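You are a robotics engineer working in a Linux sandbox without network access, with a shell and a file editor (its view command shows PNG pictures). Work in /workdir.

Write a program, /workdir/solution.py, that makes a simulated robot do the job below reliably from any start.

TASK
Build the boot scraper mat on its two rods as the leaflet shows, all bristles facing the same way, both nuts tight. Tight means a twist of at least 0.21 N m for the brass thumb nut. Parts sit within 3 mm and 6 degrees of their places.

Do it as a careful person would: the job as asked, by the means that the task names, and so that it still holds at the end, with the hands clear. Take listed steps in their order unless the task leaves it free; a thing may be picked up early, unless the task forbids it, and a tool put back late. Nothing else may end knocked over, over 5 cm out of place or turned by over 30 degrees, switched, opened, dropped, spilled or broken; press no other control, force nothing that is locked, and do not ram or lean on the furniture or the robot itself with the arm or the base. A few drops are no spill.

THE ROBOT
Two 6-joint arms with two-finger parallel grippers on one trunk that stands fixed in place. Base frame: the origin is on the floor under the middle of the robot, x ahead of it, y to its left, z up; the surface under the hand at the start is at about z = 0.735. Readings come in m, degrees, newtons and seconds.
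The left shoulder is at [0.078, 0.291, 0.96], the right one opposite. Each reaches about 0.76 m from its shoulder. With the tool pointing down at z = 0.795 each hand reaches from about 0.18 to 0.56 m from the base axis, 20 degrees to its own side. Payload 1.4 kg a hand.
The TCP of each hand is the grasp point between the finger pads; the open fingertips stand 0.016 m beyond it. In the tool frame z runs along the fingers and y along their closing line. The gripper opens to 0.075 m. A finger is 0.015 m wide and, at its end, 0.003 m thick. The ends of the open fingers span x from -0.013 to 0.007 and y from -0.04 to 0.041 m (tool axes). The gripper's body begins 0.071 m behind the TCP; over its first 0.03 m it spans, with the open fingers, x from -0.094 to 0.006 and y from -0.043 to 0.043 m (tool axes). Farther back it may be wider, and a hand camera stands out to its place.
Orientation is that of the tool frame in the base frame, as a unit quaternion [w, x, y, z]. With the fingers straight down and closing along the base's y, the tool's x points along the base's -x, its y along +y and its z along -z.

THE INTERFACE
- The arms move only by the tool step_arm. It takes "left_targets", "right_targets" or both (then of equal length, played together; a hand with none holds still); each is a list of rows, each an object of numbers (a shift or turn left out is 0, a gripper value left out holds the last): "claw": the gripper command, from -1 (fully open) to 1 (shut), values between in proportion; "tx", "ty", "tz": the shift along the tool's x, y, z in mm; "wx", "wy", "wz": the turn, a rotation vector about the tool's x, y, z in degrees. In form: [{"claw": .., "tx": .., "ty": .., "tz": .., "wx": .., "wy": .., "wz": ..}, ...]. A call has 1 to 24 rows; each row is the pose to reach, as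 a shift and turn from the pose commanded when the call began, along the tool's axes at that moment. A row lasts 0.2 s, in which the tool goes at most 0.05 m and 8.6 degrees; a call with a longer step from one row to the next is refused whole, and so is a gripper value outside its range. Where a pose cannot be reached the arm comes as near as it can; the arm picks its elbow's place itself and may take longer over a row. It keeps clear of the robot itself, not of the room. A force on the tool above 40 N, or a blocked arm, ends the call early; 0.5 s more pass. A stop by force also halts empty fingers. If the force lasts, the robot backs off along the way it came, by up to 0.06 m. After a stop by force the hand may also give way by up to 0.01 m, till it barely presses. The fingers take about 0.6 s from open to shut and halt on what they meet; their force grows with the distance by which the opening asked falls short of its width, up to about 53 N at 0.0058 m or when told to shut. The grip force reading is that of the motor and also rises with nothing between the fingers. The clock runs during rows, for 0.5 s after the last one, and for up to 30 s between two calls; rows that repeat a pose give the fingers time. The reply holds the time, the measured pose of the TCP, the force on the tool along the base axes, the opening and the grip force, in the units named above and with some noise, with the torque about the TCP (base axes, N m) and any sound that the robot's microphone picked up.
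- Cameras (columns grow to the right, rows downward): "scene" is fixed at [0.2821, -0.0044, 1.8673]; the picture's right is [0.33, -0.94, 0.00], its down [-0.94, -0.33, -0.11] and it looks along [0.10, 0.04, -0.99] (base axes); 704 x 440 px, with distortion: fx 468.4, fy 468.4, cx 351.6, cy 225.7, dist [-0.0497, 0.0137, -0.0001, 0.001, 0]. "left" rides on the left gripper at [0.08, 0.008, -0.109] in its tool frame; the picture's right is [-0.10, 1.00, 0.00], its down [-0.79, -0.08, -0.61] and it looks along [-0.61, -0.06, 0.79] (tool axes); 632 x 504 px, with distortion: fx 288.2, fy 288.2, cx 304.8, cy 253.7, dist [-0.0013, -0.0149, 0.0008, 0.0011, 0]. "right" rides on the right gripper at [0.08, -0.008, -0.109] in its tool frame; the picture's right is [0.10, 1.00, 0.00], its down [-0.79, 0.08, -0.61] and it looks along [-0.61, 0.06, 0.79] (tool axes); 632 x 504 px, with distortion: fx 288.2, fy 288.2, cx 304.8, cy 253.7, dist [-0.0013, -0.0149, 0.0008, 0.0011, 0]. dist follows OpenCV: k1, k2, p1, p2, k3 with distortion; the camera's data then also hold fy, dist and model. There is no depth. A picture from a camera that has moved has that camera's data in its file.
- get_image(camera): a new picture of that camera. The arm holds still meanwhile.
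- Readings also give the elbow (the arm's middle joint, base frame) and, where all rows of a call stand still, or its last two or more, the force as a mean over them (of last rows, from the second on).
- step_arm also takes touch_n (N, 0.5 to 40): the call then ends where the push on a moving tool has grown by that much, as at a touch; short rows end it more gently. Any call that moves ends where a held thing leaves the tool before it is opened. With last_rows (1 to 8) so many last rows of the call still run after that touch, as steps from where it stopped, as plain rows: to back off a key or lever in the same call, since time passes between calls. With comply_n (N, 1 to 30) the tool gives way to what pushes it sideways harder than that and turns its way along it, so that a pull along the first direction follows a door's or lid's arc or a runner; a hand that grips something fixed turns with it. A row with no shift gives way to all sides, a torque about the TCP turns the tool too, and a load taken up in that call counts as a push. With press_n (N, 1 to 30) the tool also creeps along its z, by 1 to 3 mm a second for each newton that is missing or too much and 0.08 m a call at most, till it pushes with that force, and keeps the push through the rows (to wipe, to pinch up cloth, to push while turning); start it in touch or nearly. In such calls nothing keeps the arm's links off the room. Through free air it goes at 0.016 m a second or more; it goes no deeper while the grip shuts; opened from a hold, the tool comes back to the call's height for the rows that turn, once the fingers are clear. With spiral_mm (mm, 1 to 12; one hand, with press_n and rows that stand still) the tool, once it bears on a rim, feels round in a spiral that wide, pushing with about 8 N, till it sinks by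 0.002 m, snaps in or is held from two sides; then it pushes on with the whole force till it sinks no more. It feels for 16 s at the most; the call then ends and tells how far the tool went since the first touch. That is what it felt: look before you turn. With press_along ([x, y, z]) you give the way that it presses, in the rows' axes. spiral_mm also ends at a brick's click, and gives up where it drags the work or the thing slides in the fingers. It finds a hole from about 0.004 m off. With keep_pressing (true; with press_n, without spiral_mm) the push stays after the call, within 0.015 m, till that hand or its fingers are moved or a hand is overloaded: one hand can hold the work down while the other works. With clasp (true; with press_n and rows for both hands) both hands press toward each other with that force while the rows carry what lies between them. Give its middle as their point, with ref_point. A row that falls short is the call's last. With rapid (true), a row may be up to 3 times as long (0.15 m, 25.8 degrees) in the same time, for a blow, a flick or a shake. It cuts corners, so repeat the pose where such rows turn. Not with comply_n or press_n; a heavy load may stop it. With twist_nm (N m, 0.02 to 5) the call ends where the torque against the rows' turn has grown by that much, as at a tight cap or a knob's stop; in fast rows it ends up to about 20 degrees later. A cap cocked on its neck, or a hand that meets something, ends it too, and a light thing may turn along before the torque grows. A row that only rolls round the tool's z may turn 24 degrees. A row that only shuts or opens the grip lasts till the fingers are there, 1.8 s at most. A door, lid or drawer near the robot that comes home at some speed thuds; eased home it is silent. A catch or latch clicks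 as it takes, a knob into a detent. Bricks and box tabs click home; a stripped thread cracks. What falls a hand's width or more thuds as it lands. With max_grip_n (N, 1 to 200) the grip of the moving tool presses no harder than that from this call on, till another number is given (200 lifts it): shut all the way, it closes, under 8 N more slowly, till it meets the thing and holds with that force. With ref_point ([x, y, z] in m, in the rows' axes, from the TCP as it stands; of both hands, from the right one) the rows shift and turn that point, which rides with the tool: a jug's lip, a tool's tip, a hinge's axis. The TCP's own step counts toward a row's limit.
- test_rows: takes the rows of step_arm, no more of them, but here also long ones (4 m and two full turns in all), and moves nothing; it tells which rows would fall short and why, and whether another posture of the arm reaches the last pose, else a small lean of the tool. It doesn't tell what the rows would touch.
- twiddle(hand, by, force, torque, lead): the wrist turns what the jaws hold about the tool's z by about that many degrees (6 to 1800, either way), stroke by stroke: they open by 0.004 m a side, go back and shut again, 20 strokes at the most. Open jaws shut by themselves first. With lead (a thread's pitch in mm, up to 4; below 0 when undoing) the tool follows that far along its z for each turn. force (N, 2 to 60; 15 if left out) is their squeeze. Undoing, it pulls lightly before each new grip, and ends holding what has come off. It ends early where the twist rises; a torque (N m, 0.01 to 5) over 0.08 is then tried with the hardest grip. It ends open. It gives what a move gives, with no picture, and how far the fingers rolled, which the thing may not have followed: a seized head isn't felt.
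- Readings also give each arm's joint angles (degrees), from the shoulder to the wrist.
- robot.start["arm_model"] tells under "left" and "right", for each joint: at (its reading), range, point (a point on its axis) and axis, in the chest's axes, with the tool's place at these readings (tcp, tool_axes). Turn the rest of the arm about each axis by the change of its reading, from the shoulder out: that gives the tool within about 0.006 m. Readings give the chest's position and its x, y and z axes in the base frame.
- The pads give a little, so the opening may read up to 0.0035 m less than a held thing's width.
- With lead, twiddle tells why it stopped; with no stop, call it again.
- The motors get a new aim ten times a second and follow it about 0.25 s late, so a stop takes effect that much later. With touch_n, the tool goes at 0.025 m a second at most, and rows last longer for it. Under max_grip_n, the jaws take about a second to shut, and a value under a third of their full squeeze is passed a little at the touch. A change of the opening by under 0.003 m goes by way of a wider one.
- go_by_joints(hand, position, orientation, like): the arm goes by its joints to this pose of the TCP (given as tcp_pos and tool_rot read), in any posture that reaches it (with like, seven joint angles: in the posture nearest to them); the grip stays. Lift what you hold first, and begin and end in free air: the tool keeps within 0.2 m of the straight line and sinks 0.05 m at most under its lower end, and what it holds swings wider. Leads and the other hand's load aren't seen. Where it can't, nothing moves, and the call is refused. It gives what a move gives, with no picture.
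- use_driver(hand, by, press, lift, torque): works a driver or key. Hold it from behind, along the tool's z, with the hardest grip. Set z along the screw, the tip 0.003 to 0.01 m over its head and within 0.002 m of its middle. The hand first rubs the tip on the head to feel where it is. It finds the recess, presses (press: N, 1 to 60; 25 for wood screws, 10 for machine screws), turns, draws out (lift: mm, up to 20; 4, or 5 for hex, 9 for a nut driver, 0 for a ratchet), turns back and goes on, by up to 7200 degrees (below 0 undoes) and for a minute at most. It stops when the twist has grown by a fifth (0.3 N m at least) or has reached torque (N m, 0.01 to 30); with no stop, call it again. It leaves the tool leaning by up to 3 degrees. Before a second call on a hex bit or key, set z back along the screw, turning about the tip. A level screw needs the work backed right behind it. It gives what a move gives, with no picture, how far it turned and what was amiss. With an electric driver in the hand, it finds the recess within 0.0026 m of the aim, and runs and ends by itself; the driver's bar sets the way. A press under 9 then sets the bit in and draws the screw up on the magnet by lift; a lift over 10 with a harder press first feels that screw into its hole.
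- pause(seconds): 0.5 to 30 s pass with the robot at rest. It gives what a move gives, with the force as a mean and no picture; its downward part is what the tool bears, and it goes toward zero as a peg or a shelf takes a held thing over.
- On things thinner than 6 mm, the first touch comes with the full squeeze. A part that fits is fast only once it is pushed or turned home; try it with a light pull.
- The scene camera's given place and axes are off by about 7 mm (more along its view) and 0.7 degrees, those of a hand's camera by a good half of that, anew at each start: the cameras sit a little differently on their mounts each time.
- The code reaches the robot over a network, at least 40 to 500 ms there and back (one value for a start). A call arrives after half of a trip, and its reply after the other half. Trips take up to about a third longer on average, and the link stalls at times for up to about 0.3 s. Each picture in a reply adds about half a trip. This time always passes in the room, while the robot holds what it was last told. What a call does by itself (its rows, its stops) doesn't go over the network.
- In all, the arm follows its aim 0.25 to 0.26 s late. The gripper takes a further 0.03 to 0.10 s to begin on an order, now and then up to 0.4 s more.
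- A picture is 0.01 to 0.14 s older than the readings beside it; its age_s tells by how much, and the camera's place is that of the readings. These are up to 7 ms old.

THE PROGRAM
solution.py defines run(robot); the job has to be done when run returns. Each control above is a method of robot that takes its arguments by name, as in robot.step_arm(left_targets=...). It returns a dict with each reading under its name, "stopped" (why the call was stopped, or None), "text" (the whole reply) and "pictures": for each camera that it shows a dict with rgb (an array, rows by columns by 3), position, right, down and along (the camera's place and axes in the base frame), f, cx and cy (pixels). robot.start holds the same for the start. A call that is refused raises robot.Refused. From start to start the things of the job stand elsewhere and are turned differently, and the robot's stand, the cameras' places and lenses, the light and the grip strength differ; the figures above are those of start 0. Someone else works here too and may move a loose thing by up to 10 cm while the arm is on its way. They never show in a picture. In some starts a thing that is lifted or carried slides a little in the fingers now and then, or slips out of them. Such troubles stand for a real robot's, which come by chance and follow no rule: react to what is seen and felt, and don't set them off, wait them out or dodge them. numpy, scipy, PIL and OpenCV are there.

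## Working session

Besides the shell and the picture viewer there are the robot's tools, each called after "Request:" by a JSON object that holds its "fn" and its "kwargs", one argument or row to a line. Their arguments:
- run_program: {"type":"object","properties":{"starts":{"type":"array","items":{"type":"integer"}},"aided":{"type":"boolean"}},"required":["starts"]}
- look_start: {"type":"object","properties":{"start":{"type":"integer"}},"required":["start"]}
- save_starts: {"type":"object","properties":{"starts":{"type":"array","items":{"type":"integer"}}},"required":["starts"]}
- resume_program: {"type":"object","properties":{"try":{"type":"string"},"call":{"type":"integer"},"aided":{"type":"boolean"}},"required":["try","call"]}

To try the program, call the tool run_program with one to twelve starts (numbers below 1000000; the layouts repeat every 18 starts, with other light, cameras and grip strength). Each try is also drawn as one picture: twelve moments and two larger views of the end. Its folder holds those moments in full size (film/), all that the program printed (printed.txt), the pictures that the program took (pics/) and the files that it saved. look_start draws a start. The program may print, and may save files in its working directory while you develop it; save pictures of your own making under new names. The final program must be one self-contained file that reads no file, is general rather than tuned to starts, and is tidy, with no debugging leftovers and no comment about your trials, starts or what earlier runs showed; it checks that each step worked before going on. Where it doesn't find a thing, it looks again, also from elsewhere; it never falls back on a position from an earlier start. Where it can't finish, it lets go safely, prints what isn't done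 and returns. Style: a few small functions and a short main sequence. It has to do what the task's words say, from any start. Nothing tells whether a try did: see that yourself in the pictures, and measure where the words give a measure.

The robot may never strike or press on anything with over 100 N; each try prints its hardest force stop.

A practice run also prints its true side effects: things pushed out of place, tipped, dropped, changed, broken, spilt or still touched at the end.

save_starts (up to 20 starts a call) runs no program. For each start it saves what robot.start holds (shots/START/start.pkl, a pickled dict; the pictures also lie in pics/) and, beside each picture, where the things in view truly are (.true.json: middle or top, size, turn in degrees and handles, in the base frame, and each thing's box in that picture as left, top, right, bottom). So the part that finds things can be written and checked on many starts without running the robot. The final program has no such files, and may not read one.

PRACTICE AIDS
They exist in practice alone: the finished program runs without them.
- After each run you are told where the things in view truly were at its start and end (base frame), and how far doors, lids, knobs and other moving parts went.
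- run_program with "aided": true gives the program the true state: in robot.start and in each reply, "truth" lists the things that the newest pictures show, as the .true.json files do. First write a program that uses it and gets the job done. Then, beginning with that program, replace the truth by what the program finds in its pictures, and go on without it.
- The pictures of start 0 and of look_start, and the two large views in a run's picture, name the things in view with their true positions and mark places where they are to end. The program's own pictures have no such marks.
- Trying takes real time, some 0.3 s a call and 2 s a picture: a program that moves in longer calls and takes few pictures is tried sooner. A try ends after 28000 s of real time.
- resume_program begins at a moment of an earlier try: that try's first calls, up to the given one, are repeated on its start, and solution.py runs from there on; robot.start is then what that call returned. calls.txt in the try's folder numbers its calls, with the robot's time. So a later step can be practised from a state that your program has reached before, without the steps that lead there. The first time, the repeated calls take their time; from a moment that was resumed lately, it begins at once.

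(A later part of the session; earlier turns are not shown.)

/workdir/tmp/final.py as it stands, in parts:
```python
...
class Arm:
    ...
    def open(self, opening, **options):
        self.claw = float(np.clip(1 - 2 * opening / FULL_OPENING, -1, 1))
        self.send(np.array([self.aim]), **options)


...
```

```bash
cd /workdir && cat src/d_parts.py src/e_arm.py src/j_long.py src/k_nut.py
```

```text
# ---------------------------------------------------------------- the parts

Kind = namedtuple('Kind', 'name count shape height width long waist bite sink caught release')

HOLE = 0.0045
SLAT = Kind('slat', 3, [BASE] + [Round((0, y, 0.0174), HOLE, 0, '') for y in (ROD_Y, -ROD_Y)], 0.018, 0.036, True, 0.011, 0.008, 0.016, 0.007, 0.025)
BAR = Kind('bristle bar', 3, [Box((0.0047, 0, 0.011), (0.0133, 0.1346, 0.0109), 'light'),
                              Box((-0.018, 0, 0.0108), (0.0094, 0.1313, 0.0085), 'coir')]
           + [Round((0, y, 0.0219), HOLE, 0, '') for y in (ROD_Y, -ROD_Y)], 0.022, 0.046, True, 0.012, 0.009, 0.018, 0.007, 0.029)
SPACER = Kind('spacer', 8, [Round((0, 0, 0.0078), 0.01175, 0.0074, 'black'), Round((0, 0, 0.0155), HOLE, 0, '')],
              0.016, 0.024, False, 0.0095, 0.007, 0.012, 0.006, 0.04)
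WASHER = Kind('washer', 2, [Round((0, 0, 0.001), 0.01175, 0.001, 'any'), Round((0, 0, 0.002), 0.0043, 0, '')],
              0.002, 0.024, False, 0.001, 0.006, 0.007, 0.004, 0.04)
NUT = Kind('nut', 2, [Round((0, 0, 0.0096), 0.0145, 0.005, 'brass'), Round((0, 0, 0.0023), 0.008, 0.0023, 'brass'),
                      Round((0, 0, 0.015), 0.0038, 0, '')], 0.015, 0.0295, False, 0.01, 0.0065, 0.012, 0.002, 0.046)
KINDS = (BAR, SLAT, SPACER, NUT, WASHER)
TOPPLE = shift(z=SPACER.width / 2) @ turn(1, 90) @ shift(z=-SPACER.height / 2)
CRADLE = [BASE] + RAILS + STOPS


class Part:
    """A part, with its pose: the origin is under its middle, a long part lies along y, bristles to -x."""

    def __init__(self, kind, pose):
        self.kind, self.pose, self.placed = kind, pose, False

    def blocks(self):
        return blocks_of(self.kind.shape, self.pose)

    def holes(self, pose=None):
        """The lower mouths of its holes, as it is or in that pose."""
        return place(self.pose if pose is None else pose, np.array([(0, ROD_Y, 0), (0, -ROD_Y, 0)]) * self.kind.long)

    def at_rods(self):
        return (norm(abs(self.holes()[:, :2]) - (0, ROD_Y), axis=1) < 0.012).all()

    def toppled(self):
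        return self.pose[2, 2] < 0.7

    def off_peg(self):
        return self.kind is WASHER and self.pose[2, 3] < PEG_TOP / 2

    def fallen(self):
        return self.toppled() or self.off_peg()

    def overlaps(self, others):
        """Whether its place is taken; a washer needs a spacer's room, since the foot of another part looks like one."""
        taken = blocks_of(CRADLE) + [block for other in others for block in other.blocks()]
        body = Part(SPACER, self.pose) if self.kind is WASHER else self
        return gap_to_blocks(place_balls(self.pose, body.balls()), taken) < (-0.002 if self.off_peg() else -0.0054)

    def balls(self):
        """Balls that fill it, in its own frame."""
        if self.kind.long:
            middle = 0.018 - self.kind.width / 2
            return np.vstack([beads((middle + x, -0.125, self.kind.height / 2), (middle + x, 0.125, self.kind.height / 2),
                                    self.kind.height / 2, 14) for x in np.array([-0.5, 0.5]) * (self.kind.width - self.kind.height)])
        radius = min(self.kind.height / 2, 0.006)
        rim = place(turn(2, np.arange(0, 360, 45)), np.array([[self.kind.width / 2 - radius, 0, self.kind.height / 2]]))[:, 0]
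        return np.c_[rim, np.full(8, radius)]


def ground_under(point):
    """The height of what lies under a point: a peg, the board or the table; in front, they end together."""
    if min(norm(point[:2] - peg.middle[:2]) for peg in PEGS) < 0.008:
        return PEG_TOP
    x, y = point[:2] - BOARD.middle[:2]
    return 0.0 if x < BOARD.half[0] and abs(y) < BOARD.half[1] else TABLE_Z


def on_peg(pose):
    return bool(ground_under(pose[:3, 3]) == PEG_TOP)


def resting(kind, pose, bias=0.0):
    """The pose with which a part lies at that place; a long one may tip over the board's edge, the sooner for bias."""
    level = shift(*pose[:2, 3]) @ turn(2, heading(pose))
    if not kind.long:
        return shift(z=ground_under(pose[:3, 3])) @ level
    middle, half = kind.shape[0][:2]
    sole = np.array(list(product(np.linspace(-half[0], half[0], 5), np.linspace(-half[1], half[1], 28), [0])))
    ground = [ground_under(point) for point in place(level @ shift(middle[0]), sole)]
    height, across, along = linprog([1, bias, 0], -np.c_[np.ones(len(sole)), sole[:, :2]], np.negative(ground), bounds=(None, None)).x
    return level @ shift(middle[0], 0, height) @ turn(1, -np.degrees(across)) @ turn(0, np.degrees(along)) @ shift(-middle[0])


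def fit_lying(views, kind, guess):
    """Fits a part that lies within about a centimetre of the guess."""
    if not kind.long:
        return locate(views, kind.shape, guess, doubt(0.003, 0.0005, 0.5, 0), (4, 2), 4)
    rough, fine = np.diag([0.008, 0.008, 0.003, 1.5, 3, 3]), np.diag([0.004, 0.004, 0.001, 0.7, 2, 2])
    fits = []
    for attempt, bias in enumerate((-0.006, 0.006, 0.006, -0.006, 0, 0)):
        if attempt < 2 or max(fit.support for fit in fits) < 0.7:
            pose = search(blind(views, attempt % 2), kind.shape, resting(kind, guess, bias), rough, (5, 3, 2), 0.2 * attempt, 150)
            fits.append(refine(views, kind.shape, resting(kind, pose, bias), fine, pose))
    return best_fit(fits)


def best_views(views, kind, pose, count):
    """The views that show most of a part."""
    def worth(view):
        edge, pixel = view.edges(kind.shape, pose)
        return (edge.weight / pixel).sum() * (1 + unit(view.eye - pose[:3, 3])[2])
    return sorted(views, key=worth, reverse=True)[:count]


def candidates(views, kind, count):
    """Fits of a part at the places where one may lie, the likeliest first."""
    yaws = np.arange(0, 360 if kind is BAR else 180, 5) if kind.long else [0]
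    shape = [kind.shape[0]._replace(colour='steel')] if kind is WASHER else kind.shape
    guesses = [shift(*peg.middle) for peg in PEGS if kind is WASHER]
    for guess in guesses + likely_places(top_view(views), shape, yaws, count + (4 if kind.long else 50 if kind is WASHER else 12)):
        guess = resting(kind, guess)
        near = best_views(views, kind, guess, 4)
        fit = fit_lying(near, kind, guess)
        if kind is SPACER and fit.support < 0.7 and fit.contrast > 0.3:
            fit = best_fit([fit] + [locate(near, shape, guess @ turn(2, yaw) @ TOPPLE, np.diag([0.0005, 0.003, 0.003, 12, 0.5, 0.5]), (4, 2), 2)
                                    for yaw in range(0, 180, 30)])
        yield fit


def find_parts(views, kind, count, known):
    """Finds up to count parts of a kind that lie about, apart from the known parts.

    A fit has to be borne out better for a part that has fallen, and less well for a washer on its peg."""
    margins, parts = {}, []
    for fit in candidates(views, kind, count):
        DEBUG(kind.name, round(fit.merit, 2), round(fit.contrast, 2), round(fit.support, 2), round(fit.weakest, 2), fit.shown.round(), STEP(fit.pose))
        new = Part(kind, fit.pose)
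        margin = min(fit.support, fit.weakest + 0.17) - (0.66 if new.fallen() else 0.5 if kind is WASHER else 0.55)
        if margin > 0 and fit.contrast > 0.1 and fit.shown.sum() > 20:
            margins[new], parts = margin, []
            for part in sorted(margins, key=margins.get, reverse=True):
                if len(parts) < count and not part.overlaps(known + parts):
                    parts.append(part)
            if len(parts) == count and margins[parts[-1]] > (0.08 if kind is WASHER else 0.15):
                break
    return parts


# ---------------------------------------------------------------- moving an arm

ROW_KEYS = ('tx', 'ty', 'tz', 'wx', 'wy', 'wz')
FRICTION = np.array([0.2, 0.4, 0.48, 0.35, 0.4, 0.27])
NOTHING = np.zeros((0, 4))


def paced(waypoints, metres, degrees):
    """Joint angles along a path, so close that the tool goes and turns no more than given between them."""
    rows = []
    for start, end in zip(waypoints, waypoints[1:]):
        fine = np.linspace(start, end, 41)
        tools = link_frames(fine)[-1]
        steps = to_step(inv(tools[:-1]) @ tools[1:])
        cost = np.max([norm(steps[:, :3], axis=1) / metres, norm(steps[:, 3:], axis=1) / degrees,
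                       abs(np.diff(fine, axis=0)).max(1) / (1.3 * degrees)], axis=0) + 1e-9
        cost = np.r_[0, np.cumsum(cost)]
        shares = np.interp(np.linspace(0, cost[-1], int(cost[-1]) + 2)[1:], cost, np.linspace(0, 1, 41))
        rows.extend(start + np.outer(shares, end - start))
    return np.array(rows)


def between(start, end, count):
    """Poses on the straight way from start to end."""
    return start @ to_pose(np.outer(np.linspace(0, 1, count), to_step(inv(start) @ end)))


class Arm:
    """One arm. Joint angles are true ones, apart from those named read and aim."""

    def __init__(self, robot, name):
        self.robot, self.name, self.model = robot, name, Model(name, robot.start)
        self.other = self.white = self.view = self.load = self.hold = self.width = None
        self.claw, self.sag, self.adrift = -1.0, np.zeros(6), 0
        self.note(robot.start)
        self.aim = self.read

    def note(self, reply):
        self.read = solve_joints(inv(self.model.foot) @ read_pose(reply, self.name), reached=True)
        self.opening = reply[self.name + '_grip_width']
        self.reply = reply
        if self.load:
            self.load.pose = self.tool @ self.hold

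    @property
    def joints(self):
        return self.read + self.model.error(self.read)

    @property
    def tool(self):
        return self.model.tool(self.joints)

    def balls(self, joints=None, opening=None, cargo=None):
        """The balls that fill the links, and those that fill the hand with its cargo."""
        frames = [self.model.stand @ frame for frame in link_frames(self.joints if joints is None else joints)]
        hand = hand_balls(self.opening if opening is None else opening)
        hand = hand if cargo is None else np.vstack([hand, cargo])
        links = np.concatenate([place_balls(frames[k], balls) for k, balls in LINK_BALLS.items()], -2)
        return links, place_balls(frames[-1], hand)

    def cargo(self):
        """The balls of what it holds, in the tool's frame."""
        return place_balls(self.hold, self.load.balls()) if self.load else NOTHING

    def send(self, aims, **options):
        """Plays rows, given as joint angles to be read; tells why the arm stopped early, if it did."""
        for first in range(0, len(aims), 24):
            batch = aims[first:first + 24]
            steps = to_step(inv(link_frames(self.aim)[-1]) @ link_frames(batch)[-1]) * [1000, 1000, 1000, 1, 1, 1]
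            rows = [dict(zip(ROW_KEYS, step), claw=self.claw) for step in steps.tolist()]
            try:
                reply = self.robot.step_arm(**{self.name + '_targets': rows}, **options)
            except self.robot.Refused as refusal:
                raise Failed(f'a move was refused: {refusal}') from refusal
            self.note(reply)
            self.other.note(reply)
            stopped = reply['stopped'] or ('a row fell short' if 'out of reach' in reply['text'] else None)
            self.aim, self.adrift = (self.read, np.inf) if stopped else (batch[-1], self.adrift + 1)
            TRACE(self, batch, options, reply)
            if self.load and self.opening < self.width - 0.008:
                part, self.load = self.load, None
                raise (Failed if part.at_rods() else Lost)(f'a {part.kind.name} slipped out of the {self.name} hand')
            if stopped:
                return stopped
        return None

    def anchor(self):
        """The robot's command strays from the aim, call by call and at a stop; now and then this sets both to the pose that is read."""
        if self.adrift > (100 if self.load else 20):
            position, orientation, joints = (list(self.reply[self.name + key]) for key in ('_tcp_pos', '_tool_rot', '_joint angles'))
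            with suppress(self.robot.Refused):
                reply = self.robot.go_by_joints(hand=self.name, position=position, orientation=orientation, like=joints)
                self.aim, self.adrift = self.read, 0
                self.note(reply)
                DEBUG('anchor', self.name, (self.read - self.aim).round(2), reply['stopped'])

    def follow(self, waypoints, metres=0.035, degrees=6.5, **options):
        """Goes by the joints through the waypoints, aiming ahead of each joint by the angle that its friction takes."""
        waypoints = np.atleast_2d(waypoints)
        if np.isnan(waypoints).any():
            raise Failed(f'the {self.name} arm does not reach that far')
        reads = np.vstack([self.read, paced([self.read, *self.model.reading(waypoints)], metres, degrees)])
        if abs(reads[-1] - reads[-2]).max() > 1.5:
            reads = np.vstack([reads[:-1], reads[-2] + np.outer([0.6, 0.9, 1], reads[-1] - reads[-2])])
        aims, behind = [self.aim], self.read
        for read in reads[1:]:
            behind = np.clip(behind, read - 0.08, read + 0.08)
            aims.append(read + self.sag + FRICTION * (read - behind) / 0.08)
        return self.send(paced(aims, 0.048, 8.3), **options)

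    def settle(self, waypoints, within=0.0015, **options):
        """Goes to a place in free air and corrects until the fingers are within that distance of it."""
        goal = np.atleast_2d(waypoints)[-1]
        spots = np.vstack([np.zeros((1, 4)), self.cargo()])[:, :3]
        for _ in range(8):
            stopped = self.follow(waypoints, **options)
            if stopped:
                return stopped
            self.sag, waypoints = self.sag + (0.3 if self.load and self.load.kind.long else 0.1) * (goal - self.joints), goal
            miss = (place(self.tool, spots) - place(self.model.tool(goal), spots)) * [1, 1, 0.5]
            DEBUG('   settle', (abs(miss).max(0) * [1e3, 1e3, 2e3]).round(1), (self.joints - goal).round(2))
            if norm(miss, axis=1).max() < within:
                break
        return None

    def way_to(self, tool, start=None):
        """The joint angles along the straight way to a tool pose."""
        start = self.tool if start is None else start
        return self.model.solve(between(start, tool, int(norm((tool - start)[:3, 3]) / 0.015) + 3)[1:])

    def open(self, opening, **options):
        self.claw = float(np.clip(1 - 2 * opening / FULL_OPENING, -1, 1))
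        self.send(np.array([self.aim]), **options)


# ---------------------------------------------------------------- long parts: from above into a level hand

MEETING_OPENING = 0.055
MEETING_HAND = hand_balls(MEETING_OPENING)


def side_grips(cell, arm, kind, seat):
    """The grips from the front, one finger on top and one below, that get a long part onto the rods, with their costs."""
    grips = np.array([shift(0.002, 0, kind.height / 2) @ pointing(yaw, 90) @ turn(2, roll) @ shift(z=-0.011)
                      for yaw in range(-40, 41, 5) for roll in (90, -90)])
    grips = grips[gap_to_blocks(place_balls(grips, MEETING_HAND), blocks_of(kind.shape)) > 0.008]
    costs = rod_costs(cell, arm, kind, seat, grips) + 0.012 * abs(grips[:, 1, 2])
    return [(cost, grip) for cost, grip in zip(costs, grips) if np.isfinite(cost)]


def meeting_poses(cell, giver, part, top, side):
    """Poses in which a long part can pass from a grip from above to the other hand's grip from the front, the best first."""
    taker, count = giver.other, 12000
    poses = turn(2, RNG.uniform(-180, 180, count)) @ turn(1, RNG.normal(15, 30, count)) @ turn(0, RNG.normal(0, 25, count))
    poses[:, :3, 3] = place(giver.model.base, RNG.uniform((0.22, -0.25, 0.82), (0.52, 0.25, 1.1), (count, 3)))
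    rooms = np.full(count, 20.0)
    for (arm, grip), step in product(((taker, side), (giver, top)), (np.eye(4), BACK)):
        rooms = np.minimum(rooms, arm.model.room(arm.model.solve(poses @ grip @ step)))
        poses, rooms = poses[rooms > 8], rooms[rooms > 8]
    merits = rooms / 200 - poses[:, 2, 3] + 0.3 * poses[:, 2, 2] - 0.3 * norm(poses[:, :2, 3] - part.pose[:2, 3], axis=1)
    poses, cargo = poses[np.argsort(-merits)[:150]], place_balls(inv(top), part.balls())
    for arm, tool, load in ((giver, top, cargo), (giver, top @ BACK, NOTHING), (taker, side, NOTHING), (taker, side @ BACK, NOTHING)):
        if len(poses):
            poses = poses[cell.gaps(arm, arm.model.solve(poses @ tool), MEETING_OPENING, load, [part], alone=True) > 0.02]

    def apart(pose):
        links, hand = giver.balls(giver.model.solve(pose @ top), MEETING_OPENING, cargo)
        other_links, other_hand = taker.balls(taker.model.solve(pose @ side), MEETING_OPENING)
        return min(gap_to_balls(links, np.vstack([other_links, other_hand])), gap_to_balls(hand, other_links))

    return [pose for pose in poses[:40] if apart(pose) > 0.028]


def plan_meeting(cell, grasps, sides, choice_of=1):
    """The best grasp from above that can be passed on, the part's half turn, the other hand's grip and the meeting's poses."""
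    choices = []
    for grasp in grasps:
        for (cost, side), flip in product(sides[grasp.arm.other], (0,) if grasp.part.kind is BAR else (0, 180)):
            top = turn(2, flip) @ grasp.grip
            apart = gap_to_balls(*(place_balls(grip, MEETING_HAND) for grip in (top, side)))
            if apart > 0.016:
                choices.append((cost - 8 * grasp.merit + 0.6 * abs(top[1, 3]) - 2 * min(apart, 0.028), grasp, flip, side))
    choices.sort(key=lambda choice: choice[0])
    for rank in thinned(len(choices), 60):
        _, grasp, flip, side = choices[rank]
        poses = meeting_poses(cell, grasp.arm, grasp.part, turn(2, flip) @ grasp.grip, side)
        if len(poses) >= choice_of:
            return grasp, flip, side, poses
    return None


def long_planner(cell, kind, seat):
    """A function that gives the best grasp among some long parts for getting one to that seat, or None."""
    sides = {arm: side_grips(cell, arm, kind, seat) for arm in cell.arms}
    return lambda parts: (plan_meeting(cell, all_grasps(cell, parts), sides, 6) or [None])[0]


def hand_over(cell, giver, seat):
    """Passes a long part that is held from above to the other hand."""
    taker, part = giver.other, giver.load
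    plan = plan_meeting(cell, [Grasp(0, giver, part, inv(giver.hold))], {taker: side_grips(cell, taker, part.kind, seat)})
    if plan is None:
        raise Failed(f'the {part.kind.name} cannot be passed to the other hand')
    _, flip, side, poses = plan
    DEBUG('meeting', giver.name, STEP(inv(giver.hold)), flip, STEP(side), len(poses), STEP(poses[0]))
    giver.hold = giver.hold @ turn(2, flip)
    cell.park(taker)
    cell.travel(giver, giver.model.solve(poses[0] @ inv(giver.hold)))
    taker.open(MEETING_OPENING)
    cell.travel(taker, taker.model.solve(part.pose @ side @ BACK), settle=True)
    measure_held(cell, giver, 0.003)
    stopped = taker.follow(taker.way_to(part.pose @ side), metres=0.01)
    DEBUG('at side', STEP(inv(part.pose @ side) @ taker.tool))
    if stopped or not close_on(taker, part, part.kind.height):
        withdraw(taker, MEETING_OPENING)
        raise Failed(f'the other hand did not get hold of the {part.kind.name}')
    withdraw(giver, part.kind.width + 0.025)


# ---------------------------------------------------------------- the nuts

SNUG, TIGHT = 0.17, 0.38
STROKE_STEP, MOST_TURNS = 7.5, 10


def longest_stroke(cell, arm, nut, seat, lean):
    """Tool poses along the longest clockwise stroke that the arm can give a nut with this lean.

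    The grip is so deep that it holds the nut all the way down the thread."""
    grip = shift(0.001, 0, 0.001) @ pointing(0, lean) @ shift(*-PAD_REAR[0])
    tools = seat @ turn(2, np.arange(180, -180, -STROKE_STEP)) @ grip
    free = np.flatnonzero(reach_merit(cell, arm, tools, (0.002, 0.02, 0.045), opening=NUT.release, cargo=NOTHING, without=[nut]) > 0.004)
    run = max(np.split(free, np.flatnonzero(np.diff(free) > 1) + 1), key=len)
    return tools[run[max(len(run) - 17, 0) // 2:][:17]]


def twist(arm, seat):
    """The torque with which the nut resists the hand, about its rod."""
    force, moment = (np.array(arm.reply[arm.name + reading]) for reading in ('_contact_force', '_moment'))
    return (moment + np.cross(arm.tool[:3, 3] - seat[:3, 3], force))[2]


def steps_done(arm, tools):
    """The index of the pose along a stroke that the hand is nearest to."""
    return norm(to_step(inv(tools) @ arm.tool)[:, 3:], axis=1).argmin()


def tighten(arm, seat, tools):
    """Turns the nut on through these poses in small steps until it is tight, and gives the torque reached."""
    twists = [twist(arm, seat)] * 2
    for joints in paced(arm.model.solve(tools), 1, STROKE_STEP / 1.5):
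        arm.follow(joints)
        twists.append(twist(arm, seat))
        DEBUG('tighten', round(heading(arm.load.pose), 1), round(twists[-1], 2))
        if np.mean(twists[-3:]) > TIGHT:
            break
    return np.mean(twists[-3:])


def screw_down(cell, nut, seat):
    """Turns a nut that is on its rod down stroke by stroke until it is tight."""
    arm, tools = max(((arm, longest_stroke(cell, arm, nut, seat, lean)) for arm, lean in product(cell.arms, (36, 43, 50, 56))),
                     key=lambda choice: len(choice[1]))
    DEBUG('strokes', arm.name, len(tools), STEP(tools[0]) if len(tools) else None)
    if len(tools) < 4:
        raise Failed('the nut is out of reach')
    way, pushing = arm.model.solve(tools), arm.model.solve(shift(z=-0.004) @ tools)
    arm.open(NUT.release)
    cell.make_room(arm, way)
    cell.travel(arm, arm.model.solve(raised(tools[0], 0.04)), settle=True)
    back, torque = arm.way_to(tools[0]), 0
    for _ in range(int(MOST_TURNS * 360 / STROKE_STEP / (len(tools) - 1))):
        arm.settle(back, 0.002, degrees=8.2)
        if not close_on(arm, nut, NUT.width):
            break
        if torque < SNUG:
            arm.follow(np.vstack([pushing[1:-1], way[-1]]), degrees=8.2, twist_nm=0.2)
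            torque = twist(arm, seat)
        DEBUG('stroke', round(torque, 2), STEP(inv(tools[-1]) @ arm.tool))
        if torque >= SNUG or arm.reply['stopped']:
            torque = tighten(arm, seat, tools[steps_done(arm, tools):])
        if torque > TIGHT:
            break
        arm.load = None
        arm.open(NUT.release)
        back = way[steps_done(arm, tools)::-1]
    withdraw(arm, NUT.release, upward(arm, 0.04))
    if torque <= TIGHT:
        raise Failed('the nut does not get tight')
```

```bash
cd /workdir && cat > tmp/lint.py <<'EOF'
import ast,sys,builtins,collections,symtable
src=open(sys.argv[1]).read(); tree=ast.parse(src)
loads=collections.Counter(n.id for n in ast.walk(tree) if isinstance(n,ast.Name) and isinstance(n.ctx,ast.Load))
attrs=collections.Counter(n.attr for n in ast.walk(tree) if isinstance(n,ast.Attribute) and isinstance(n.ctx,ast.Load))
top=set()
for n in tree.body:
    if isinstance(n,(ast.FunctionDef,ast.ClassDef)): top.add(n.name)
    elif isinstance(n,(ast.Import,ast.ImportFrom)): top|={a.asname or a.name for a in n.names}
    else: top|={m.id for t in getattr(n,'targets',[]) for m in ast.walk(t) if isinstance(m,ast.Name)}
print('unused top',[t for t in top if not loads[t]])
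for c in tree.body:
    if isinstance(c,ast.ClassDef):
        print(c.name,'unused methods',[f.name for f in c.body if isinstance(f,ast.FunctionDef) and not attrs[f.name] and not f.name.startswith('__')])
print('stored attrs never read',{n.attr for n in ast.walk(tree) if isinstance(n,ast.Attribute) and isinstance(n.ctx,ast.Store) and not attrs[n.attr]})
for f in ast.walk(tree):
    if isinstance(f,ast.FunctionDef):
        st={n.id for n in ast.walk(f) if isinstance(n,ast.Name) and isinstance(n.ctx,ast.Store)}|{a.arg for a in f.args.args}
        ld={n.id for n in ast.walk(f) if isinstance(n,ast.Name) and isinstance(n.ctx,ast.Load)}
        u=st-ld-{'_','self'}
        if u: print(f.name,'unused',u)
def walk(t):
    for s in t.get_symbols():
        if s.is_global() and s.is_referenced() and s.get_name() not in top and not hasattr(builtins,s.get_name()): print('UNDEFINED',t.get_name(),s.get_name())
    for c in t.get_children(): walk(c)
walk(symtable.symtable(src,'x','exec'))
for i,l in enumerate(src.split('\n'),1):
    if len(l)>int(sys.argv[2]): print(i,len(l),l)
EOF
python3 tmp/lint.py tmp/final.py 120
```

```text
unused top []
Failed unused methods []
Lost unused methods []
View unused methods []
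Fit unused methods []
Model unused methods []
Part unused methods []
Arm unused methods []
Cell unused methods []
stored attrs never read set()
UNDEFINED top side
UNDEFINED top x
UNDEFINED top y
UNDEFINED top rod
170 123             near = near[(low[axis, near] < pose[axis, 3] + reach[axis]) & (high[axis, near] > pose[axis, 3] - reach[axis])]
210 130     """The joint angles, elbow up, for tool poses from the foot of the arm; NaN where out of reach, unless known to be reached."""
246 130 HAND_BODY = np.vstack([beads((-0.044, 0, -0.105), (-0.044, 0, -0.19), 0.031), beads((-0.01, 0, -0.118), (0.07, 0, -0.118), 0.007),
295 126     maps = {'board': ramp(red, 0.17, 0.09) * ramp(light, -0.75, -0.3) * ramp(yellow, -0.12, -0.03) * ramp(yellow, 0.25, 0.13),
337 130         return self.but(pose=inv(fit.pose) @ self.pose, spread=widened(fit.spread, doubt(floor, floor, 100 * floor, 100 * floor)))
392 131         slopes = np.c_[edge.outward, np.radians(np.cross(edge.points, edge.outward))] * (edge.weight / pixel / EDGE_NOISE)[:, None]
407 126         offset = offsets[best + 2] + np.clip(0.25 * (before - after) / np.minimum(before - 2 * top + after, -1e-6), -0.5, 0.5)
460 131             scores = sum(view.contrast(edge, pixel, poses, width).sum(1) for view, edge, pixel in seen) - 0.5 * (steps ** 2).sum(1)
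518 129             step = np.linalg.lstsq(system, -np.hstack([*misses, stiffness @ to_step(inv(prior) @ pose), *drifts]), rcond=None)[0]
536 121     """The best fit of several searches, every other one blind to colours; it ends early once two agree on a good one."""
539 131         found = search(blind(views, attempt % 2), shape, prior, spread if near is None else near, widths, lead=0.8 * (attempt > 1))
556 122 GROUND = np.stack(np.meshgrid(np.arange(-0.22, 0.24, CELL), np.arange(-0.7, 0.7, CELL), 0.01, indexing='ij'), -1)[:, :, 0]
622 121         self.prior[MOUNT, MOUNT], self.prior[STAND, STAND] = doubt(0.003, 0.006, 0.35, 0.35), doubt(0.03, 0.002, 0.05, 1)
627 122         """Works out the arm's foot and the robot's base in the fixture's frame; at home, the tool is where it is read."""
695 124             self.terms = self.terms - np.linalg.lstsq(system, np.r_[misses[0], inv(self.prior) @ self.terms], rcond=None)[0]
705 149 SLAT = Kind('slat', 3, [BASE] + [Round((0, y, 0.0174), HOLE, 0, '') for y in (ROD_Y, -ROD_Y)], 0.018, 0.036, True, 0.011, 0.008, 0.016, 0.007, 0.025)
708 130            + [Round((0, y, 0.0219), HOLE, 0, '') for y in (ROD_Y, -ROD_Y)], 0.022, 0.046, True, 0.012, 0.009, 0.018, 0.007, 0.029)
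755 122             return np.vstack([beads((middle + x, -0.125, self.kind.height / 2), (middle + x, 0.125, self.kind.height / 2),
756 133                                     self.kind.height / 2, 14) for x in np.array([-0.5, 0.5]) * (self.kind.width - self.kind.height)])
758 126         rim = place(turn(2, np.arange(0, 360, 45)), np.array([[self.kind.width / 2 - radius, 0, self.kind.height / 2]]))[:, 0]
782 134     height, across, along = linprog([1, bias, 0], -np.c_[np.ones(len(sole)), sole[:, :2]], np.negative(ground), bounds=(None, None)).x
783 126     return level @ shift(middle[0], 0, height) @ turn(1, -np.degrees(across)) @ turn(0, np.degrees(along)) @ shift(-middle[0])
794 130             pose = search(blind(views, attempt % 2), kind.shape, resting(kind, guess, bias), rough, (5, 3, 2), 0.2 * attempt, 150)
812 131     for guess in guesses + likely_places(top_view(views), shape, yaws, count + (4 if kind.long else 50 if kind is WASHER else 12)):
817 144             fit = best_fit([fit] + [locate(near, shape, guess @ turn(2, yaw) @ TOPPLE, np.diag([0.0005, 0.003, 0.003, 12, 0.5, 0.5]), (4, 2), 2)
926 136         """The robot's command strays from the aim, call by call and at a stop; now and then this sets both to the pose that is read."""
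928 133             position, orientation, joints = (list(self.reply[self.name + key]) for key in ('_tcp_pos', '_tool_rot', '_joint angles'))
956 125             self.sag, waypoints = self.sag + (0.3 if self.load and self.load.kind.long else 0.1) * (goal - self.joints), goal
1051 121         return [block for part in self.parts if part not in without and not self.holder(part) for block in part.blocks()]
1065 121         folded = (ahead[:, :2] * np.c_[np.cos(np.radians(joints[:, 0])), np.sin(np.radians(joints[:, 0]))]).sum(1) < 0.08
1080 143             nodes = ends[0] + np.clip(RNG.uniform(-0.3, 1.3, (50, 1)), 0, 1) * (ends[1] - ends[0]) + RNG.normal(0, RNG.uniform(5, 40), (50, 6))
1106 125         if gap_to_balls(np.concatenate(arm.balls(joints, cargo=arm.cargo()), -2), np.vstack(arm.other.balls())).min() < 0.03:
1123 122         return blocks_of(CRADLE + RODS) + [block for part in self.parts if part not in without for block in part.blocks()]
1135 133         others = np.vstack(other.balls(shot.other_read + other.model.error(shot.other_read), shot.other_opening)) + [0, 0, 0, 0.0005]
1143 126         screened = view.behind([block for part in self.parts if not part.placed for block in part.blocks()]).but(spread=EXACT)
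1163 125         tools = pointing(RNG.uniform(-120, 120, count), RNG.uniform(-30, 70, count)) @ turn(2, RNG.uniform(-100, 100, count))
1180 135         """Yields a view of the target, if one can be had: past the stack, from steeply above, in a posture unlike the earlier ones."""
1183 125         merits = unit(cameras[:, :3, 3] - target)[:, 2] + 0.003 * norm(joints[:, None] - earlier, axis=2).min(1).clip(max=60)
1185 129         merits -= sum(hidden(spot, cameras[:, :3, 3], NOTHING, stack) for spot in (target, target * [1, 0, 1])) * (target[0] > 0)
1199 126     """Fits the fixture near a guess that may be far off along the line of sight, beginning with and without the thin rods."""
1298 123                          for y in (-0.1, -0.08, -0.06, 0.06, 0.08, 0.1) for yaw in (90, -90) for lean in (-15, 0, 15, 30)])
1306 128     """For each tool pose, raised by each of the heights: the least gap, capped by the joints' room; below 0 if out of reach."""
1325 126     costs = 0.004 * np.maximum(tools[:, 2, 0], 0) + 0.008 * abs(tools[:, 2, 1]) + 0.008 * abs(tools[:, 2, 0]) * part.off_peg()
1330 135     rakes = [(wide, side * (wide / 2 - 0.005), 0.01) for side in (1, -1) if cell.mishaps and not (part.kind.long or on_peg(part.pose))]
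1333 140         merits = reach_merit(cell, arm, tools @ shift(y=aside), (0.005, 0.025, 0.05, ABOVE), opening=opening, cargo=NOTHING, without=[part])
1342 132     grasps = [grasp for arm, part in product(cell.arms, parts) for grasp in rate_grips(cell, arm, part, top_grips(part, **options))]
1429 144             poses = poses[reach_merit(cell, arm, poses @ tool, heights, opening=parted(part.kind, grip), cargo=NOTHING, without=[part]) > 0.004]
1474 138         for grasp in sorted((grasp for arm in cell.arms for grasp in rate_grips(cell, arm, part, grips)), key=lambda grasp: -grasp.merit):
1505 139     shut_in = [part for part in cell.ready(SPACER) + cell.ready(NUT) if (abs(part.pose[:2, 3]) < (0.13, 0.2)).all() and not can_take(part)]
1523 139     return np.diag([reach, reach * (1 + kind.long), reach, (1200 - 700 * kind.long) * reach, 1200 * reach, 500 * reach * kind.long + 1e-6])
1527 123     """For each grip: how near to its seat the hand can bring a part from over the rods; infinity if not even onto them."""
1534 123             merits = reach_merit(cell, arm, seat @ grips[going] @ step, [height], **options) if len(going) else np.zeros(0)
1556 147         aim = view.behind(blocks_of(part.kind.shape, pose) + cell.part_blocks(part)).foresee(landmarks, np.eye(4), doubt(0.001, 0.001, 0.15, 0.15))
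1562 124         both, alone = (norm(spread, axis=1) @ [1, 1, 0.3, 3e-4, 3e-4, 1.6e-3] for spread in (narrowed(alone, known), alone))
1584 134     views = [look_closely(cell, eye, TIPS if part.pose[2, 3] > 0.06 else PEGS).behind(cell.screens(part)) for eye in (arm, arm.other)]
1662 133         aside = 0.6 * aside - np.clip(0.4 * (part.pose - seat)[:2, 3], -0.001, 0.001) + RNG.normal(0, 0.0005 * (cell.mishaps > 0), 2)
1720 154         cell, arm, seat @ pokes, (travel + 0.02, travel, max(travel - 0.015, 0)), opening=0, cargo=NOTHING, without=[part]))), key=lambda entry: entry[2])
1736 122     """The grips from the front, one finger on top and one below, that get a long part onto the rods, with their costs."""
1745 125     """Poses in which a long part can pass from a grip from above to the other hand's grip from the front, the best first."""
1747 123     poses = turn(2, RNG.uniform(-180, 180, count)) @ turn(1, RNG.normal(15, 30, count)) @ turn(0, RNG.normal(0, 25, count))
1753 121     merits = rooms / 200 - poses[:, 2, 3] + 0.3 * poses[:, 2, 2] - 0.3 * norm(poses[:, :2, 3] - part.pose[:2, 3], axis=1)
1755 134     for arm, tool, load in ((giver, top, cargo), (giver, top @ BACK, NOTHING), (taker, side, NOTHING), (taker, side @ BACK, NOTHING)):
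1757 122             poses = poses[cell.gaps(arm, arm.model.solve(poses @ tool), MEETING_OPENING, load, [part], alone=True) > 0.02]
1768 127     """The best grasp from above that can be passed on, the part's half turn, the other hand's grip and the meeting's poses."""
1775 122                 choices.append((cost - 8 * grasp.merit + 0.6 * abs(top[1, 3]) - 2 * min(apart, 0.028), grasp, flip, side))
1794 122     plan = plan_meeting(cell, [Grasp(0, giver, part, inv(giver.hold))], {taker: side_grips(cell, taker, part.kind, seat)})
1823 137     free = np.flatnonzero(reach_merit(cell, arm, tools, (0.002, 0.02, 0.045), opening=NUT.release, cargo=NOTHING, without=[nut]) > 0.004)
1852 127     arm, tools = max(((arm, longest_stroke(cell, arm, nut, seat, lean)) for arm, lean in product(cell.arms, (36, 43, 50, 56))),
1906 127     costs = {(arm, lean): best_yaw(cell, arm, kind, seat, pinch(kind, lean))[1] for arm, lean in product(cell.arms, ROD_LEANS)}
```

```bash
cd /workdir && sed -n 1,125p src/b_view.py; cat tmp/t14.out
```

```text
# ---------------------------------------------------------------- pictures

EDGE_NOISE = 0.8
EXACT = np.zeros((6, 6))


def ramp(value, low, high):
    """0 at low, 1 at high."""
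    return np.clip((value - low) / (high - low), 0, 1)


def colour_maps(rgb, white):
    """How much each pixel looks like each material, judged against the board's colour.

    Black has no upper end, so that a black thing stands out in shadow too. Steel mirrors any colour, so it is
    whatever differs from its surroundings."""
    tone = np.log((rgb + 3) / (white + 3)).astype(np.float32)
    light, red, yellow = tone[..., 1], tone[..., 0] - tone[..., 1], tone[..., 1] - tone[..., 2]
    wood, golden = ramp(red, 0.12, 0.2) * ramp(red, 0.75, 0.6), yellow - red
    maps = {'board': ramp(red, 0.17, 0.09) * ramp(light, -0.75, -0.3) * ramp(yellow, -0.12, -0.03) * ramp(yellow, 0.25, 0.13),
            'dark': wood * ramp(golden, 0.05, -0.04) * ramp(light, -0.25, -0.5),
            'light': wood * ramp(golden, -0.04, 0.03) * ramp(golden, 0.25, 0.15) * ramp(light, -1.4, -1.0),
            'coir': wood * ramp(golden, 0.12, 0.22) * ramp(golden, 0.7, 0.5),
            'brass': ramp(golden, 0.4, 0.6),
            'steel': ramp(norm(np.log((rgb + 3) / (cv2.medianBlur(np.uint8(rgb), 41) + 3.0)), axis=2), 0.05, 0.35),
            'black': np.maximum(-light - 1.5 * np.maximum(red - 0.1, 0), -0.2)}
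    return {colour: image.astype(np.float16) for colour, image in maps.items()}


def given_pose(picture):
    pose = shift(*picture['position'])
    pose[:3, :3] = Rotation.from_matrix(np.c_[picture['right'], picture['down'], picture['along']]).as_matrix()
    return pose


class View:
    """A picture, the pose of its camera, how far things may seem off in it, and what hides them: balls and blocks."""

    def __init__(self, picture, pose, white=None, balls=np.zeros((0, 4)), blocks=()):
        self.picture, self.pose, self.balls, self.blocks = picture, pose, balls, list(blocks)
        self.spread = EXACT
        self.rgb = cv2.GaussianBlur(picture['rgb'].astype(np.float32), (0, 0), 0.6)
        self.white = self.board_colour() if white is None else white
        self.maps = colour_maps(cv2.GaussianBlur(self.rgb, (0, 0), 0.7), self.white)

    def board_colour(self):
        """The board is the brighter part of what shows where it should lie."""
        points = RNG.uniform((-0.18, -0.3, 0), (0.1, 0.3, 0), (3000, 3))
        colours = self.sample(self.rgb, self.project(points[None, self.sees(points) | (np.arange(3000) == 0)]))[0]
        return np.median(colours[colours[:, 1] >= np.percentile(colours[:, 1], 50)], axis=0)

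    def but(self, **changes):
        view = copy(self)
        vars(view).update(changes)
        return view

    def behind(self, blocks):
        return self.but(blocks=self.blocks + blocks)

    def corrected(self, fit, floor):
        """The view as it is known after a fit of fixed things; that is no better than floor."""
        return self.but(pose=inv(fit.pose) @ self.pose, spread=widened(fit.spread, doubt(floor, floor, 100 * floor, 100 * floor)))

    @property
    def eye(self):
        return self.pose[:3, 3]

    def project(self, points):
        local = (points - self.eye) @ self.pose[:3, :3]
        depth = np.maximum(local[..., 2], 1e-3)
        x, y = local[..., 0] / depth, local[..., 1] / depth
        lens = self.picture
        k1, k2, p1, p2, k3 = lens['dist']
        r2 = np.minimum(x * x + y * y, 2.8)
        bulge = 1 + r2 * (k1 + r2 * (k2 + r2 * k3))
        return np.stack([lens['f'] * (x * bulge + 2 * p1 * x * y + p2 * (r2 + 2 * x * x)) + lens['cx'],
                         lens['fy'] * (y * bulge + 2 * p2 * x * y + p1 * (r2 + 2 * y * y)) + lens['cy']], -1)

    def sample(self, image, pixels, smooth=cv2.INTER_LINEAR):
        if not pixels.size:
            return np.zeros(pixels.shape[:-1] + image.shape[2:], np.float32)
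        return cv2.remap(image, pixels.astype(np.float32), None, smooth, borderMode=cv2.BORDER_REPLICATE)

    def framed(self, points, border=4):
        pixels = self.project(points)
        inside = (pixels > border) & (pixels < np.array(self.rgb.shape[1::-1]) - border)
        return inside.all(-1) & ((points - self.eye) @ self.pose[:3, 2] > 0.02)

    def sees(self, points, blocks=()):
        return self.framed(points) & ~hidden(self.eye, points, self.balls, self.blocks + list(blocks))

    def edges(self, shape, pose):
        """The part of a shape's outline that shows, and the size of a pixel at each of its points."""
        edge = outline(shape, (inv(pose) @ self.pose)[:3, 3])
        points = place(pose, edge.points)
        shown = self.sees(points, blocks_of(shape, pose))
        return Outline(*(field[shown] for field in edge)), norm(points[shown] - self.eye, axis=1) / self.picture['f']

    def contrast(self, edge, pixel, poses, width):
        """For each pose, how well each outline point parts the shape's colour from its surroundings.

        Where that colour has no map, any change counts."""
        reach = edge.outward * (pixel * width)[:, None]
        inner, outer = (self.project(place(poses, edge.points + side * reach)) for side in (-1, 1))
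        score = np.zeros(inner.shape[:-1], np.float32)
        for colour in set(edge.colour):
            own = edge.colour == colour
            image = cv2.GaussianBlur(np.float32(self.maps.get(colour, self.rgb)), (0, 0), width / 2)
            inside, outside = self.sample(image, inner[:, own]), self.sample(image, outer[:, own])
            score[:, own] = ((inside - outside).clip(-1, 1) if colour in self.maps else
                             np.tanh(norm(inside - outside, axis=-1) / (12 + 0.04 * (inside + outside).sum(-1))))
        return score * edge.weight

    def foresee(self, shape, pose, spread):
        """What would be left of a doubt about a shape's pose after fitting it to this view."""
        edge, pixel = self.edges(shape, pose)
        slopes = np.c_[edge.outward, np.radians(np.cross(edge.points, edge.outward))] * (edge.weight / pixel / EDGE_NOISE)[:, None]
        return np.linalg.cholesky(inv(slopes.T @ slopes + inv(spread @ spread.T)))

    def trace(self, points, outward, span):
        """The sharpest change of colour near each outline point: its pixel, its normal, whether it is clear."""
        pixels = self.project(points)
        normal = unit(self.project(points + 1e-4 * outward) - pixels)
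```

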